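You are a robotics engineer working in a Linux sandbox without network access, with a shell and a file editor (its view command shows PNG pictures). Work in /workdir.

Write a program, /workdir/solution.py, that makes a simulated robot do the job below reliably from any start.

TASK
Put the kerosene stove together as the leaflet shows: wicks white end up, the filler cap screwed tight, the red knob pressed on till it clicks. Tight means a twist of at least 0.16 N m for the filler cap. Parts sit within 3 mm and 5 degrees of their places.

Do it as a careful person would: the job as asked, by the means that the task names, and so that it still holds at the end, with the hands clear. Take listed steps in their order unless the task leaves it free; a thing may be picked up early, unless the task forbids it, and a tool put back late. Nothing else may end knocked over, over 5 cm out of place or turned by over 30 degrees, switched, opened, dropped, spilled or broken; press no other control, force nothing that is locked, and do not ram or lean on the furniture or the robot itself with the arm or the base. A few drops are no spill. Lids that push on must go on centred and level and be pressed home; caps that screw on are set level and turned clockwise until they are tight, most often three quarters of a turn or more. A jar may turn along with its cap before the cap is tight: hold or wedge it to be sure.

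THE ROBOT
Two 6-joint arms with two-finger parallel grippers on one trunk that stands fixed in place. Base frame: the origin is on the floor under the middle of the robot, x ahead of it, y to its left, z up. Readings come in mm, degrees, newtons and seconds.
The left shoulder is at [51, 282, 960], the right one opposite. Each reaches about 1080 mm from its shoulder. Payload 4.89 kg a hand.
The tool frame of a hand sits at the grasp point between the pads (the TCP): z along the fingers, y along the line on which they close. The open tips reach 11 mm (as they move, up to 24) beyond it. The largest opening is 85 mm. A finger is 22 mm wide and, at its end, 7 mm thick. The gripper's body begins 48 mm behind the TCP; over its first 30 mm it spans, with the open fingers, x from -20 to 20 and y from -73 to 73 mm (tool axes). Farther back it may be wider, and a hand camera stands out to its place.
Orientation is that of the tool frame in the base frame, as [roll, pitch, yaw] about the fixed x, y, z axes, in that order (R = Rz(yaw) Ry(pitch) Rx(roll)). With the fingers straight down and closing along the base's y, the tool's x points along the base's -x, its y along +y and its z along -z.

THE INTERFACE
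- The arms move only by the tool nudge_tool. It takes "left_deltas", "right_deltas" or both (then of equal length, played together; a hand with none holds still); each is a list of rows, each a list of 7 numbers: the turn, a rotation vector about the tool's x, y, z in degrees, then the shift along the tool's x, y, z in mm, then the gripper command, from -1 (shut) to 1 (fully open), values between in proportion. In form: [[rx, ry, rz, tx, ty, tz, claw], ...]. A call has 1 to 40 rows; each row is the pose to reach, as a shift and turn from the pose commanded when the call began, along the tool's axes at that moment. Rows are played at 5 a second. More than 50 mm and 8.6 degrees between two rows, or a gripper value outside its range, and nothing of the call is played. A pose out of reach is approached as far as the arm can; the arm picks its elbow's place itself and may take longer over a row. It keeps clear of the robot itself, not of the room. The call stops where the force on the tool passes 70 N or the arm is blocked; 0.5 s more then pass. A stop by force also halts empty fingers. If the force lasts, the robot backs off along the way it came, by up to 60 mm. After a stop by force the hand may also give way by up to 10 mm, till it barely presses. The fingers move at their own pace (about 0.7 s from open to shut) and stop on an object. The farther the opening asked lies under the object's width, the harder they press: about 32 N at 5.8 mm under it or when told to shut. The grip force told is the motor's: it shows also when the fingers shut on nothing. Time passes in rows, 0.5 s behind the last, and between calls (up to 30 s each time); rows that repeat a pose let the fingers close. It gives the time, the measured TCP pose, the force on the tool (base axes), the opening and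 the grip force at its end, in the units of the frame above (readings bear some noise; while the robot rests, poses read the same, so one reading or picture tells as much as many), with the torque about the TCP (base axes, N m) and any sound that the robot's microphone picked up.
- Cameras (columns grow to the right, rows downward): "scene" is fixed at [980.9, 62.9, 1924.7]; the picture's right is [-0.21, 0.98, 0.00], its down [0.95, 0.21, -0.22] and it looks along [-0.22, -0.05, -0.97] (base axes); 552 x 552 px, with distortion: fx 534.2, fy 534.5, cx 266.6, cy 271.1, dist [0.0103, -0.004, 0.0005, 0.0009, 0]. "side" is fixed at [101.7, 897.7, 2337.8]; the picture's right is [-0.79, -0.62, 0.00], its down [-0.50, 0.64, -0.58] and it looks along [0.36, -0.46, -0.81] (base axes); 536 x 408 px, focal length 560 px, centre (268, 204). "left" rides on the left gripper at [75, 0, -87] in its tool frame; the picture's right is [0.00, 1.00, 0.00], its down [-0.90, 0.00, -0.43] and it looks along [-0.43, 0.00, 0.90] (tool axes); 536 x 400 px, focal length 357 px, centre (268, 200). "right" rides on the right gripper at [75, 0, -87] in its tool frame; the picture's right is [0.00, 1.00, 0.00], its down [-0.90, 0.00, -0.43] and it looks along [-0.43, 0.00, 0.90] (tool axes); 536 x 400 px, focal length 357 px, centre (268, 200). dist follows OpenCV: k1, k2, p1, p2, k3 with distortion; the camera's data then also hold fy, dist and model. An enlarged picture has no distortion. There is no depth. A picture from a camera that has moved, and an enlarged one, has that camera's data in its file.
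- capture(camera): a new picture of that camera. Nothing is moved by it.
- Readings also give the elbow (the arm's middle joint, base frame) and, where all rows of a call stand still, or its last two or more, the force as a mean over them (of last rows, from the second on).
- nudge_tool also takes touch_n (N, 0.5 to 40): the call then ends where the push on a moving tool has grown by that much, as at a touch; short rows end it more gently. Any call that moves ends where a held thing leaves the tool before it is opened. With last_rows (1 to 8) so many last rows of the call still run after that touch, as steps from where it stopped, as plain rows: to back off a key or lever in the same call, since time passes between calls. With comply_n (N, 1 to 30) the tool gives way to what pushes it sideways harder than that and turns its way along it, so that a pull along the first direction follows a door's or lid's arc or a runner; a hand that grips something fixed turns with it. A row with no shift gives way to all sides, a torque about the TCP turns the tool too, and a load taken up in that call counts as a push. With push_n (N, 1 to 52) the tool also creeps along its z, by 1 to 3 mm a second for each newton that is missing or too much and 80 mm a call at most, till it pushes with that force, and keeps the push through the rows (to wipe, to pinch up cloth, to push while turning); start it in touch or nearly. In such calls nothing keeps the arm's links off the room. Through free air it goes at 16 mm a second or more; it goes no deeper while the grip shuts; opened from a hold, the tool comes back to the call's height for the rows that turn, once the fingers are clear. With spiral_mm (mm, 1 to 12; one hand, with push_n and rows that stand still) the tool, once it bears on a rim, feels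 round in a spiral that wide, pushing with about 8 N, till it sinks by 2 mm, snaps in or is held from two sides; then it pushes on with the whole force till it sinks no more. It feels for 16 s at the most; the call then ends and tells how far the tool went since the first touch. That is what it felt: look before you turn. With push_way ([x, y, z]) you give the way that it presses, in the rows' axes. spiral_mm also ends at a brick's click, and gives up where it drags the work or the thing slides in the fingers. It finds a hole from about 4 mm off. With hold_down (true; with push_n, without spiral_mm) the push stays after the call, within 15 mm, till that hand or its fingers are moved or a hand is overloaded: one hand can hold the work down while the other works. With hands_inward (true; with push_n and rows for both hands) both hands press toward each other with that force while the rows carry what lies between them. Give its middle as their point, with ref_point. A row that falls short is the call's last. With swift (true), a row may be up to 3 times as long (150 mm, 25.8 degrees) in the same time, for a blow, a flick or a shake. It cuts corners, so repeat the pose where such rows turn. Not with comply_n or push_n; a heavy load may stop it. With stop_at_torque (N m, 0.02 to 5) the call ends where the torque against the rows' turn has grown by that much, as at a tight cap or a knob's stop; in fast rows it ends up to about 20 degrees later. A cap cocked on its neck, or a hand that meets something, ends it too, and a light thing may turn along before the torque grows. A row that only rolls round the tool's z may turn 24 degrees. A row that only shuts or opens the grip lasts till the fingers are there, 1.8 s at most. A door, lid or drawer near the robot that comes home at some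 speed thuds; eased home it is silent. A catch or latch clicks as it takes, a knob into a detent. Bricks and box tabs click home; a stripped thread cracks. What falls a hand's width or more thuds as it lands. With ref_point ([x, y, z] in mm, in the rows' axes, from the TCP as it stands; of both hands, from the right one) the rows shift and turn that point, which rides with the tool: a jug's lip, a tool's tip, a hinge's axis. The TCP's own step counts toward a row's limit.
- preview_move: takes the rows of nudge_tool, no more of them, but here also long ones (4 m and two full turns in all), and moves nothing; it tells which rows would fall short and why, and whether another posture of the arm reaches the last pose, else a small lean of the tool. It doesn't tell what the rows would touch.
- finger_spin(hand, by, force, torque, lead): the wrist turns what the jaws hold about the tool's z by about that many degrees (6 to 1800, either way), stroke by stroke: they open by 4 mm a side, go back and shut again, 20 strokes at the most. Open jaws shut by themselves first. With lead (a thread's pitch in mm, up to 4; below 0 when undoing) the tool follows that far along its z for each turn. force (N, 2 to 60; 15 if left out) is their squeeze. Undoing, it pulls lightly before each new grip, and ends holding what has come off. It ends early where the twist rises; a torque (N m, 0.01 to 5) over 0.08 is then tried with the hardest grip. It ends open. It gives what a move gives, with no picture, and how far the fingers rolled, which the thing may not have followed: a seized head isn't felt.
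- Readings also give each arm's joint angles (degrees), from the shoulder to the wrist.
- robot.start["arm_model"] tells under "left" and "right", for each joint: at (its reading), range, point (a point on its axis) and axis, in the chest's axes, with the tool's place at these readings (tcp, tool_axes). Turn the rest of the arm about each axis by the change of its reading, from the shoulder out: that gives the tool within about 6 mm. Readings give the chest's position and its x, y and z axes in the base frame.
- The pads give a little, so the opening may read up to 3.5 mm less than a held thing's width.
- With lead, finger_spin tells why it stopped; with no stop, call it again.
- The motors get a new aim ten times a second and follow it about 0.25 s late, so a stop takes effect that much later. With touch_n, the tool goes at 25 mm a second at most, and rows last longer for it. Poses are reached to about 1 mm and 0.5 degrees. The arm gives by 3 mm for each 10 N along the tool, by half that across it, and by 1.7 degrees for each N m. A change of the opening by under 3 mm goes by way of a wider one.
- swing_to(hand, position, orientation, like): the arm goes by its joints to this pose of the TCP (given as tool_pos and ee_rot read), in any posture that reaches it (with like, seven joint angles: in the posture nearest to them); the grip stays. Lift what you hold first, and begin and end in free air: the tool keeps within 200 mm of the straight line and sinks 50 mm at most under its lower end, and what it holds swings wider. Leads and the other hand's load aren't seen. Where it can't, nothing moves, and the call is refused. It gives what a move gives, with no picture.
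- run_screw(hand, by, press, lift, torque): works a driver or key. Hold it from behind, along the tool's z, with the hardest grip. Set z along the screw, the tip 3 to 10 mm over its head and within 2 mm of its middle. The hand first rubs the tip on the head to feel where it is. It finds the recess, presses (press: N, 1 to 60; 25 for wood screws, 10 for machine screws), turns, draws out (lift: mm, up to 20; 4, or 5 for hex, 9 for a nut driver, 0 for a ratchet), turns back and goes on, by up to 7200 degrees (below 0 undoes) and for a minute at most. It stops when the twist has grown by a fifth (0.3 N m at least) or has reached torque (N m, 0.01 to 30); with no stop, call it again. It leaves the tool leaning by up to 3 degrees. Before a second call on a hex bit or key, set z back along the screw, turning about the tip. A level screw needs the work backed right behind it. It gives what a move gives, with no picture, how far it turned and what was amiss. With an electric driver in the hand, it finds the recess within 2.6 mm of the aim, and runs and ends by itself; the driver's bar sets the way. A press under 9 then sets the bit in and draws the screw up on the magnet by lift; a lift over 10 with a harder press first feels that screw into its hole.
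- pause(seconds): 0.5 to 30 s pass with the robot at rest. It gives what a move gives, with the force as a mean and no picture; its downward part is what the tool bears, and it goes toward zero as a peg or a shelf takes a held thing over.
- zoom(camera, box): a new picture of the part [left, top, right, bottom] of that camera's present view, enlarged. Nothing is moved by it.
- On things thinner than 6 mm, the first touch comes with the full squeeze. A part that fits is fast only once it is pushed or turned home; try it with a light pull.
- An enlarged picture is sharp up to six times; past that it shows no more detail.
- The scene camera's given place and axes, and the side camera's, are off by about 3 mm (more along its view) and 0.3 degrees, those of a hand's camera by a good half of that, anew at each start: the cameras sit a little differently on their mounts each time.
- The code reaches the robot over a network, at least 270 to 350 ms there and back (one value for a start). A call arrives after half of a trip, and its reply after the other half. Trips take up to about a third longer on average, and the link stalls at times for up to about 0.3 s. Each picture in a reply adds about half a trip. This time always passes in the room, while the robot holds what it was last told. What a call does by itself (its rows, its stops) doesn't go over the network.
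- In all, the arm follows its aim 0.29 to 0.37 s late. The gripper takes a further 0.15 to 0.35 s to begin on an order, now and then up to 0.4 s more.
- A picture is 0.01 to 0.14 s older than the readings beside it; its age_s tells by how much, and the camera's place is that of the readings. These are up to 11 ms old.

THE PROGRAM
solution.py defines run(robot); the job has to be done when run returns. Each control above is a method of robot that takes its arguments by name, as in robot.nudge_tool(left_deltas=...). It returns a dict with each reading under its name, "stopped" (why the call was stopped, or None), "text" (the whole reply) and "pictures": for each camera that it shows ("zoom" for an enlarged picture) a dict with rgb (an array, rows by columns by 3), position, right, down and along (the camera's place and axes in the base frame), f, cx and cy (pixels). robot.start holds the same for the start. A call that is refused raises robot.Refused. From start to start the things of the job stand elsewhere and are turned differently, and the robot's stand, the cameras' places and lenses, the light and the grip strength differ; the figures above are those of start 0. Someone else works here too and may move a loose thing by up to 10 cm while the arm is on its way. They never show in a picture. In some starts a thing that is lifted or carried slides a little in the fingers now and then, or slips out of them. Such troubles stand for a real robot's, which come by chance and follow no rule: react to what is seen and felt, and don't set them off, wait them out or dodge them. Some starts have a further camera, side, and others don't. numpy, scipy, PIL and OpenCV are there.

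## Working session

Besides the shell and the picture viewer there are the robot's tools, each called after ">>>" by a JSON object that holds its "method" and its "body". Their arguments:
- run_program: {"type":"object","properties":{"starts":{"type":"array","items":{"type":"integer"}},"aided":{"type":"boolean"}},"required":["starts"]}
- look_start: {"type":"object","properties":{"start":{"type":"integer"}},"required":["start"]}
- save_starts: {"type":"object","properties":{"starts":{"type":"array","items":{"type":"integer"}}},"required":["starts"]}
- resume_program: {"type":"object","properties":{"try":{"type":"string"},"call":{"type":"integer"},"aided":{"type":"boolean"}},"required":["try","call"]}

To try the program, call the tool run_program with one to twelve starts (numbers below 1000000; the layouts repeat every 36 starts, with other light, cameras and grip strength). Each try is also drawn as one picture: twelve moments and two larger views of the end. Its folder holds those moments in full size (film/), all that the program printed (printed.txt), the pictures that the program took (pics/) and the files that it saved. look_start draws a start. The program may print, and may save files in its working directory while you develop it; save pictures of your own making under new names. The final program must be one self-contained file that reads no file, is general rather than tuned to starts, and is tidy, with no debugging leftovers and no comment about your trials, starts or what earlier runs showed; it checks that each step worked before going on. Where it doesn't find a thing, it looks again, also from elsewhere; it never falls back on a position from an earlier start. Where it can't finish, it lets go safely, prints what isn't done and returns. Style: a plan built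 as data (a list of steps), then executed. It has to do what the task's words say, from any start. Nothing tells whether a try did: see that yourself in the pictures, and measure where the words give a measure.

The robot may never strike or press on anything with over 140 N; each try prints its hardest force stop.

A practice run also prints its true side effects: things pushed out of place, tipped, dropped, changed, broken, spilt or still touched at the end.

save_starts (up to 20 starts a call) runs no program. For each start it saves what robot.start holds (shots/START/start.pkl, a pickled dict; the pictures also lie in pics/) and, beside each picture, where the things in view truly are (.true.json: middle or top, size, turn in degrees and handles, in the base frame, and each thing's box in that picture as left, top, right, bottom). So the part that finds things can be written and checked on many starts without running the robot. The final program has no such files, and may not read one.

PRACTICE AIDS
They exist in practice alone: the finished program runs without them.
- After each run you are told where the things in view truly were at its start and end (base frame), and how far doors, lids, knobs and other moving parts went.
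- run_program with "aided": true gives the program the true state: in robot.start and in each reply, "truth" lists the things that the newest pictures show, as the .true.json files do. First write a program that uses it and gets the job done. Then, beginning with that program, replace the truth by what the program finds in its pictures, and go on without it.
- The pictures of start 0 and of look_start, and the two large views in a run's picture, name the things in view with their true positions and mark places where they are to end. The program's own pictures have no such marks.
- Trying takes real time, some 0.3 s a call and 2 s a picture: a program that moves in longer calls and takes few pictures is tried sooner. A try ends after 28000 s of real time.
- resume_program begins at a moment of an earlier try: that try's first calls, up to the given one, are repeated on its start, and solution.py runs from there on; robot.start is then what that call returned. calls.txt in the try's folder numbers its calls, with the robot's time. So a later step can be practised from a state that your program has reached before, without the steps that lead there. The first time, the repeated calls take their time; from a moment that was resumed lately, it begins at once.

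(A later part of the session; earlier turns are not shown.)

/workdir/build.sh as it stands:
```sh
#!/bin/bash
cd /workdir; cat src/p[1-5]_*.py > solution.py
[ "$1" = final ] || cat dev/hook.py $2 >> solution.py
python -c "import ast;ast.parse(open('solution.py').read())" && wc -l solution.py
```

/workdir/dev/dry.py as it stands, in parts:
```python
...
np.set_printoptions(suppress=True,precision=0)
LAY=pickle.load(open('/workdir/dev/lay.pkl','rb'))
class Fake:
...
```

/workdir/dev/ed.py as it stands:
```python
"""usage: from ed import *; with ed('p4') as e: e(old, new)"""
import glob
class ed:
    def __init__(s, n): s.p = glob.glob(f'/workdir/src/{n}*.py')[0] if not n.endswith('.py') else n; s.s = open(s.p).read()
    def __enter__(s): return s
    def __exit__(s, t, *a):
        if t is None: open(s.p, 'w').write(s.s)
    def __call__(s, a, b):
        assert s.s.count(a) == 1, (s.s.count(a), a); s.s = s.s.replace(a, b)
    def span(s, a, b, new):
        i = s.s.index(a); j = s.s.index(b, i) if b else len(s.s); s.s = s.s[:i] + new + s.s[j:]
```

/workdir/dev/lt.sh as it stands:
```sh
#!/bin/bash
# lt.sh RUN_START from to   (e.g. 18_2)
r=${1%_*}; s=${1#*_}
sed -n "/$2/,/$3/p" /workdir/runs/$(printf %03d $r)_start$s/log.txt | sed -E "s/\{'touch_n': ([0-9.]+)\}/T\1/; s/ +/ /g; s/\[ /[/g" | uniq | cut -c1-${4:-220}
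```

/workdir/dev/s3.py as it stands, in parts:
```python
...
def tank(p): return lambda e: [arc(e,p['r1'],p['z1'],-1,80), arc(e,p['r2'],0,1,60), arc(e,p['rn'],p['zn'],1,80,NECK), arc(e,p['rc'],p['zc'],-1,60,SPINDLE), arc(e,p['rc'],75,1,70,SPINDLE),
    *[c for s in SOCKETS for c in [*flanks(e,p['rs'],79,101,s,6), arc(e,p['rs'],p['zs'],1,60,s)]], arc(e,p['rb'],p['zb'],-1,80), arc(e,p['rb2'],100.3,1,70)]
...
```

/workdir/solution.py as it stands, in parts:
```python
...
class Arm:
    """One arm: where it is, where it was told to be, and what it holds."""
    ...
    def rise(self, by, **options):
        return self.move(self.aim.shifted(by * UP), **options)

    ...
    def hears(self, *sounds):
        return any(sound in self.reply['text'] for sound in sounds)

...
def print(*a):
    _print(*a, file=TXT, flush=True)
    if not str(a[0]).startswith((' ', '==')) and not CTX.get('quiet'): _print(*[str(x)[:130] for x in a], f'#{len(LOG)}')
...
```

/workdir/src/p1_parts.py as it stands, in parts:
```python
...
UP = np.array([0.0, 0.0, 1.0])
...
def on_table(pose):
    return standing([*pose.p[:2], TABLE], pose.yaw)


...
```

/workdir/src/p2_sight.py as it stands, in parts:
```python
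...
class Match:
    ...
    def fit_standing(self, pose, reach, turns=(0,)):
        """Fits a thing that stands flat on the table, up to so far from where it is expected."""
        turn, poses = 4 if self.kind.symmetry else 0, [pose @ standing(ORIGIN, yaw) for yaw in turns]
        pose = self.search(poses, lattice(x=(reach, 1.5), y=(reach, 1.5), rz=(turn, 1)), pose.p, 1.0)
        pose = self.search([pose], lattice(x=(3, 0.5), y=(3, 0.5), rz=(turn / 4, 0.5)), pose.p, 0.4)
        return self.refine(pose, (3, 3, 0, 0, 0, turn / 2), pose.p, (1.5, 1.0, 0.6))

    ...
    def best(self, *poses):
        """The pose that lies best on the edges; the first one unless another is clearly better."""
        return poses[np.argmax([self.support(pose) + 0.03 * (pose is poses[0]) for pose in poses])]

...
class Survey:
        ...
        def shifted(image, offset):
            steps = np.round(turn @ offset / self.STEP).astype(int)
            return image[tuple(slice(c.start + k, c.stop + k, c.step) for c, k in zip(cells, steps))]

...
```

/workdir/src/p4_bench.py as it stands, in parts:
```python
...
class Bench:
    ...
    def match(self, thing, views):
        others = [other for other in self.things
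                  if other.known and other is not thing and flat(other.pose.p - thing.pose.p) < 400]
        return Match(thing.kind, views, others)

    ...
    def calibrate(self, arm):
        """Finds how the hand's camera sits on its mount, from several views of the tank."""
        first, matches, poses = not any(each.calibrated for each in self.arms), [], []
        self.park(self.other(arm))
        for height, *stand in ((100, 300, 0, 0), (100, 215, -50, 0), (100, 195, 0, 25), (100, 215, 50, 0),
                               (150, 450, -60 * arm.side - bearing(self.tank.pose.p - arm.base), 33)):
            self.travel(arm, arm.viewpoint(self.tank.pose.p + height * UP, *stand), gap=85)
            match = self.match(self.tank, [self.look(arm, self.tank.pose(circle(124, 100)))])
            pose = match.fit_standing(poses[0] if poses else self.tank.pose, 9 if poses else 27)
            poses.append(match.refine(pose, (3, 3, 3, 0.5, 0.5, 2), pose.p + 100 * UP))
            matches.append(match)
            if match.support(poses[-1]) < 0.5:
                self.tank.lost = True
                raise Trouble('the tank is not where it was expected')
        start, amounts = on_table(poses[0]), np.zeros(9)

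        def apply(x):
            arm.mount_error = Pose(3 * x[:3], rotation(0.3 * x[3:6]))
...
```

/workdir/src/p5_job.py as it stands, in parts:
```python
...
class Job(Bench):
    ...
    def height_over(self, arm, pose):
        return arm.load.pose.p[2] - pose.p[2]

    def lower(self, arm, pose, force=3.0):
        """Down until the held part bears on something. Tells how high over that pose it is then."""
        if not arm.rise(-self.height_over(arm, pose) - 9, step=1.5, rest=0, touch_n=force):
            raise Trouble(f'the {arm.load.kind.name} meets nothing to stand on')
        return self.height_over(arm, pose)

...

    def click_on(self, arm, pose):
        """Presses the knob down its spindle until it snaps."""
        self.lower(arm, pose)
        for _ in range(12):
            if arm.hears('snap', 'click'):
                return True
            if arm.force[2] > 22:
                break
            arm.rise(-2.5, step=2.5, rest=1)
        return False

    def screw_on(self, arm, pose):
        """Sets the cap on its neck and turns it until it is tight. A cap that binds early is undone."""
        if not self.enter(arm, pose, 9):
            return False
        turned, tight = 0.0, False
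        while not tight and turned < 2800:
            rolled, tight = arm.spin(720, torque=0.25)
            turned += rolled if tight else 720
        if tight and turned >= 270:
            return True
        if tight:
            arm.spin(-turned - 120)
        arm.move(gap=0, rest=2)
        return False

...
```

```bash
cd /workdir; python - <<'E'
import sys; sys.path.insert(0,'/workdir/dev')
from ed import *
with ed('p4') as e:
    e("""            pose = match.fit_standing(poses[0] if poses else self.tank.pose, 9 if poses else 27)
""","""            guess, reach = (on_table(poses[0]), 12) if poses else (self.tank.pose, 27)
            # Until the camera is calibrated, the table may seem higher or lower than it is.
            pose = match.best(*(match.fit_standing(guess.shifted(z * UP), reach) for z in (0, -4, 4, -8, 8)))
""")
E
dev/lt.sh 30_189 "== press the red" "== screw" 200 | tail -42; dev/lt.sh 30_184 "== put wick 2" "== put wick 3" 200 | tail -26
```

```text
 41r t94 n6 [730.7 -374.2 801.7] F[-0.1 0. 0.1] g26.7/28 T12 
 42r t96 n4 [732.5 -374.7 894.1] F[0.1 -0.8 -0.1] g26.7/28 
 43r t100 n17 [752.3 89.5 894. ] F[0. 0.9 -0.7] g26.7/28 
 44l t103 n12 [718.7 326. 1092.8] F[-0.7 1.5 0.1] g85.1/0 
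 see tank [24] 0.89/480 [855.0 88.2 740.0 lean 0.0 yaw 179.2]
 46r t107 n5 [754.8 89.9 874.5] F[-0.3 0.2 -0.6] g26.7/28 T4 
 see tank [25] 0.86/21 [854.6 89.5 740.0 lean 0.0 yaw 179.7]
 see tank [26] 0.60/159 [854.6 89.6 740.8 lean 0.0 yaw 179.7]
 see red knob [25, 26] 0.78/41 [754.2 89.2 845.0 lean 0.8 yaw 39.1]
 HELD red knob True slid [0.2 -0. -0.2] turn [0.8 -0.2 0. ] 
 49r t110 n2 [754.9 90. 875.8] F[0. -0.1 -0.7] g26.7/28 
 50r t111 n2 [754.4 90.4 874.7] F[0.2 0.5 0.3] g26.7/28 
 51r t114 n22 [754.5 90.6 860.5] F[-0.6 -1.6 -0.6] g26.7/28 T3.0 TOUCH@11
 52r t115 n2 [754.7 91. 860.8] F[-0.7 -3.4 2.6] g26.7/28 
 53r t117 n2 [754.9 90.6 857. ] F[0.3 -2.8 -0.7] g26.7/28 
 54r t118 n2 [754.4 91. 855.2] F[-0.7 -3.6 0.8] g26.7/28 
 55r t119 n2 [754.4 90.7 852.4] F[0. -3.9 1.6] g26.7/28 
 56r t121 n2 [754.6 90.8 852. ] F[-1.4 -3.8 4. ] g26.7/28 
 57r t122 n2 [754.3 90.3 851. ] F[-3.4 -4.9 7. ] g26.7/28 
 58r t123 n2 [754.3 90.3 850.9] F[-5.4 -5.5 12.3] g26.7/28 
 59r t125 n2 [754.3 90.3 850.9] F[-3.9 -2.6 15.4] g26.7/28 
 60r t126 n2 [754.3 90.3 850.8] F[-4.2 -3.8 19.5] g26.7/28 
 61r t127 n2 [754.8 90.5 848.4] F[-1.7 -3.4 20.1] g26.7/27 
 62r t129 n2 [755.1 90.7 846.9] F[-0.9 -2.8 21.1] g26.2/27 
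 63r t130 n2 [755.1 90.9 846.1] F[-3.1 -4.1 24.8] g26.2/28 
 64r t133 n9 [754.2 90.4 860.3] F[-0.6 -0.2 -0.6] g26.2/28 heard: pop
 see tank [27] 0.65/19 [854.5 89.7 740.0 lean 0.0 yaw 179.8]
 see tank [28] 0.52/153 [854.6 90.0 741.0 lean 0.0 yaw 179.8]
 see red knob [27, 28] 0.33/40 [753.8 90.7 831.3 lean 4.5 yaw 39.1]
 see red knob [27, 28] 0.94/31 [751.9 89.4 835.9 lean 1.1 yaw 39.1]
 HELD red knob True slid [1.4 0.2 -5.2] turn [-0. 0.5 0. ] BIG
 67r t137 n3 [755.6 91.5 870.5] F[-0.6 -1.4 0. ] g26.2/28 
 68r t138 n2 [756.8 91.1 869.3] F[0.1 0.6 -0.4] g26.2/28 
 69r t139 n2 [755.5 90.3 870.4] F[0.6 0. -0.2] g26.2/28 
 70r t144 n23 [755. 90.6 846.1] F[0.8 1.4 -0.9] g26.2/28 T3.0 heard: snap | TOUCH@19
 71r t146 n2 [755. 90.7 847. ] F[0.6 -0.5 0.5] g42.1/0 
 72r t148 n5 [755.3 90.7 885.4] F[0.5 -0.4 -0.1] g42.1/0 
 see tank [29] 0.74/23 [854.9 88.7 740.0 lean 0.0 yaw 179.8]
 see tank [30] 0.63/152 [854.9 88.8 740.2 lean 0.0 yaw 179.8]
 see red knob [29, 30] 0.85/87 [753.4 89.8 821.3 lean 0.4 yaw 179.8]
 SITS red knob True [-0.5 0.7 0.1] lean 0.4
== screw the filler cap on (188s real, call 74)
 146r t408 n6 [668.7 -239.8 828.2] F[-0.2 -0.7 0.7] g7.2/34 T12 
 147r t410 n4 [668. -239.9 932.3] F[0.6 -0.4 0.2] g7.2/34 
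 148r t413 n11 [803.5 -4.2 931.6] F[0.4 -0.1 0. ] g7.2/34 
 see tank [62] 0.90/497 [799.7 33.5 740.0 lean 0.0 yaw -153.1]
 150r t417 n7 [804. -5.9 904.5] F[-0.5 -0.9 0.5] g7.2/34 T4 
 see tank [63] 0.77/53 [799.9 33.4 740.0 lean 0.0 yaw -153.0]
 see tank [64] 0.86/319 [799.7 33.6 740.1 lean 0.0 yaw -153.0]
 see wick [63, 64] 0.88/51 [803.5 -6.6 853.0 lean 1.8 yaw 157.0]
 see wick [63, 64] 0.87/53 [803.5 -6.6 853.0 lean 1.6 yaw 157.0]
 see wick [63, 64] 0.88/51 [803.5 -6.6 853.0 lean 1.8 yaw 157.0]
 HELD wick True slid [0.9 -0.3 -0.6] turn [0.6 -1.8 -0. ] 
 153r t420 n2 [804.2 -3.9 904.3] F[0. 0.7 -0.3] g7.2/34 
 154r t422 n2 [805.2 -5.2 903.2] F[-0.5 0.6 0.4] g7.2/34 
 155r t425 n24 [805.4 -5.2 891. ] F[-0.1 0.2 -0.1] g7.2/34 T4 TOUCH@11
 156r t427 n16 [805.1 -5.4 890.6] F[-0.3 0.3 -1. ] g7.2/33 T4 TOUCH@4
 157r t436 n3 [803.3 -4.3 876.9] F[0.8 -0.9 1.8] g7.7/34 {'push_n': 8, 'spiral_mm': 4} the right tool went since the first touch: [-1.6, 1.5, -0.1] | stopped in row 3 (right hand): it sank and bears a
 158r t438 n7 [803.4 -4.3 876.9] F[-0.4 -0.2 1. ] g7.7/34 T4 TOUCH@4
 159r t440 n2 [803.3 -4.3 876.9] F[-0.6 0. -0.9] g17.2/0 
 160r t442 n5 [801.6 -3.9 914.5] F[-0.2 0.3 -0.2] g17.7/0 
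 see tank [65] 0.87/46 [800.1 33.4 740.0 lean 0.0 yaw -152.9]
 see tank [66] 0.79/321 [799.7 33.4 740.0 lean 0.0 yaw -152.9]
 see wick [65, 66] 0.84/80 [802.9 -4.9 824.7 lean 0.2 yaw -152.9]
 see wick [65, 66] 0.80/80 [803.2 -4.8 825.1 lean 0.7 yaw -152.9]
 see wick [65, 66] 0.84/80 [802.9 -4.9 824.7 lean 0.2 yaw -152.9]
 SITS wick True [-0.3 0.6 -0.3] lean 0.2
== put wick 3 in (420s real, call 162)
```

```bash
cd /workdir; grep -n "snap" runs/030_start180/log.txt; grep -n "snap" runs/030_start180/calls.txt; sed -n 48,56p runs/030_start180/calls.txt | cut -c1-200; grep -h "snap" runs/0{29,30}_*/log.txt | sed -E 's/ +/ /g' | cut -c1-110
```

```text
83:   55r t121 n2 [740.3  51.  850.1] F[1.5 2.3 5.1] g27.0/26  heard: snap
48 108.0 s zoom
49 110.3 s nudge_tool
50 111.6 s nudge_tool
51 115.5 s nudge_tool
52 116.8 s nudge_tool
53 118.2 s nudge_tool
54 119.6 s nudge_tool
55 120.9 s nudge_tool
56 123.3 s nudge_tool
 62r t134 n2 [762.9 -7.8 849.4] F[ 1.5 -2.5 5.6] g26.6/32 heard: snap
 68r t143 n2 [734.8 15.1 850.6] F[3.3 2.7 5.7] g26.0/22 heard: snap
 51r t105 n23 [731. 99.6 849.7] F[ 0.5 -0.2 -0.3] g26.5/28 {'touch_n': 3.0} heard: snap | TOUCH@20
 70r t141 n2 [864.3 -50.1 849.8] F[4.2 0. 3.5] g26.8/34 heard: snap
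 60r t126 n23 [ 681.3 -111.1 850.1] F[-1.1 1. -1.3] g26.7/23 {'touch_n': 3.0} heard: snap | TOUCH@19
 68r t132 n2 [715.3 -1.1 849.9] F[ 1.7 -1.1 1.4] g26.4/21 heard: snap
 73r t134 n2 [740.9 51.1 850.6] F[ 0.9 -1.3 4.1] g26.7/30 heard: snap
 83r t157 n2 [782.7 -82.2 849.3] F[3.4 1.7 1.3] g26.4/37 heard: snap
 54r t112 n2 [750.2 -29.7 850.2] F[-3.5 -3.2 6.3] g26.7/35 heard: snap
 99r t198 n2 [713.5 10.9 850.9] F[-2.7 -5.1 5.2] g26.8/44 heard: snap
 55r t108 n2 [754. 89.9 850.6] F[-2.8 -5.6 6.1] g26.4/26 heard: snap
 61r t129 n23 [703.9 22.1 850.4] F[-0.6 0.6 -1. ] g26.7/30 {'touch_n': 3.0} heard: snap | TOUCH@20
 55r t121 n2 [740.3 51. 850.1] F[1.5 2.3 5.1] g27.0/26 heard: snap
 116r t228 n2 [782.9 -77.8 850.8] F[1.3 2.4 3.5] g26.6/26 heard: snap
 64r t149 n22 [724.9 -13.2 849.6] F[-0.7 0.7 -2.7] g26.7/24 {'touch_n': 3.0} heard: snap | TOUCH@18
 59r t136 n22 [898.9 29.6 848.3] F[ 1.7 0.4 -1.5] g26.3/31 {'touch_n': 3.0} heard: snap | TOUCH@20
 89r t194 n2 [710.2 -11.6 850.3] F[-1.4 0.6 5.7] g26.7/34 heard: snap
 54r t123 n2 [705.2 97.2 849.5] F[ 1.1 -0.6 5.6] g26.8/31 heard: snap
 61r t141 n2 [714.8 10.6 850.8] F[0.3 1.8 3.1] g26.7/42 heard: snap
 98r t210 n22 [728.2 97.7 849.2] F[-0.8 -0.9 -1.8] g26.8/39 {'touch_n': 3.0} heard: snap | TOUCH@18
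 67r t155 n2 [740. 122.2 849.9] F[3.9 0.6 2.7] g26.5/39 heard: snap
 70r t144 n23 [755. 90.6 846.1] F[ 0.8 1.4 -0.9] g26.2/28 {'touch_n': 3.0} heard: snap | TOUCH@19
 49r t109 n23 [734.6 -29.7 850.4] F[-1.6 0.5 -0.4] g26.1/20 {'touch_n': 3.0} heard: snap | TOUCH@18
 62r t144 n23 [792.1 -25.4 850.1] F[-0.8 -0.9 -1.1] g26.6/35 {'touch_n': 3.0} heard: snap | TOUCH@21
```

```bash
cd /workdir; cat src/p[1-3]_*.py > solution.py; cat >> solution.py <<'E'


def run(robot):
    arm = Arm(robot, 'right'); arm.gap = 0
    for k in range(14):
        arm.rise(1.5, step=1.5, rest=2)
        print(k, arm.pose.p.round(1), arm.force, re.findall('heard.*', arm.reply['text']))
        if arm.hears('pop'): break
E
```

```text
(no output)
```

>>> {"method": "resume_program", "body": {"try": "030_start180", "call": 55}}

```text
start 180: the program ran to its end; ended at 132 s after 9 calls; force stops 0; side effects: ks knob is still touched; picture: runs/031_start180/film.png
truly, at the start (base frame, mm): stove tank middle [841.0, 45.0, 794.0], turned -93.0 degrees; wick middle [658.0, -181.0, 766.0], turned -93.0 degrees; wick middle [657.0, -217.0, 766.0], turned -93.0 degrees; wick middle [655.0, -253.0, 766.0], turned -93.0 degrees; wick middle [653.0, -288.0, 766.0], turned -93.0 degrees; wick middle [696.0, -182.0, 766.0], turned -93.0 degrees; wick middle [695.0, -218.0, 766.0], turned -93.0 degrees; wick middle [693.0, -254.0, 766.0], turned -93.0 degrees; wick middle [691.0, -290.0, 766.0], turned -93.0 degrees; inner chimney middle [788.0, -356.0, 777.0], turned 46.0 degrees; outer chimney middle [955.0, -352.0, 787.0], turned -153.0 degrees; heat shield middle [948.0, -183.0, 795.0], turned -88.0 degrees; flame spreader middle [784.0, -260.0, 753.0], turned -93.0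 degrees; stove post middle [674.0, 434.0, 818.0], turned -93.0 degrees; stove post middle [672.0, 388.0, 818.0], turned -93.0 degrees; stove post middle [670.0, 342.0, 818.0], turned -93.0 degrees
truly, at the end (base frame, mm): stove tank middle [841.0, 45.0, 794.0], turned -93.0 degrees; wick middle [653.0, -288.0, 766.0], turned -93.0 degrees; wick middle [696.0, -182.0, 766.0], turned -93.0 degrees; inner chimney middle [788.0, -356.0, 777.0], turned 46.0 degrees; outer chimney middle [955.0, -352.0, 787.0], turned -153.0 degrees; heat shield middle [948.0, -183.0, 795.0], turned -88.0 degrees; flame spreader middle [784.0, -260.0, 753.0], turned -93.0 degrees; stove post middle [674.0, 434.0, 818.0], turned -93.0 degrees; stove post middle [672.0, 388.0, 818.0], turned -93.0 degrees; stove post middle [670.0, 342.0, 818.0], turned -93.0 degrees; stove post middle [668.0, 296.0, 818.0], turned -93.0 degrees; pan support middle [873.0, 346.0, 751.0], turned -90.0 degrees; filler cap middle [677.0, 50.0, 748.0], turned -88.0 degrees; wick knob middle [740.0, 50.0, 835.0], turned 25.0 degrees; wick block middle [675.0, -235.0, 748.0], turned -93.0 degrees; post block middle [671.0, 365.0, 755.0], turned -93.0 degrees
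0 [740.   50.8 850.4] [-0.4  2.  12.1] []
1 [740.   50.8 850.4] [-0.2  1.5  8.5] []
2 [740.   50.7 850.3] [-0.1  2.5  5.4] []
3 [740.   50.7 850.3] [0.3 2.2 4.5] []
4 [739.9  50.7 850.3] [1.9 3.  0.6] []
5 [739.9  50.7 850.3] [ 2.4  1.6 -1.8] []
6 [739.8  50.6 850.3] [ 2.2  5.4 -5.3] []
7 [739.9  50.6 850.4] [ 1.3  3.8 -6.3] []
8 [739.5  50.2 855.2] [-0.3  0.2 -0.4] ['heard: pop']
```

```bash
cd /workdir; python - <<'E'
import sys; sys.path.insert(0,'/workdir/dev')
from ed import *
with ed('p5') as e:
    e.span("    def click_on(", "    def screw_on(", '''    def click_on(self, arm, pose):
        """Presses the knob down its spindle until it snaps. If no snap is heard, a light pull tells."""
        self.lower(arm, pose)
        for _ in range(12):
            if arm.hears('snap', 'click'):
                return True
            if arm.force[2] > 15:
                break
            arm.rise(-2.5, step=2.5, rest=1)
        for _ in range(24):
            if self.height_over(arm, pose) > 1.5:
                break
            if arm.force[2] < -3.5:
                return True
            arm.rise(1.0, step=1.0, rest=2)
        return False

''')
E
./build.sh dev
```

```text
1904 solution.py
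```

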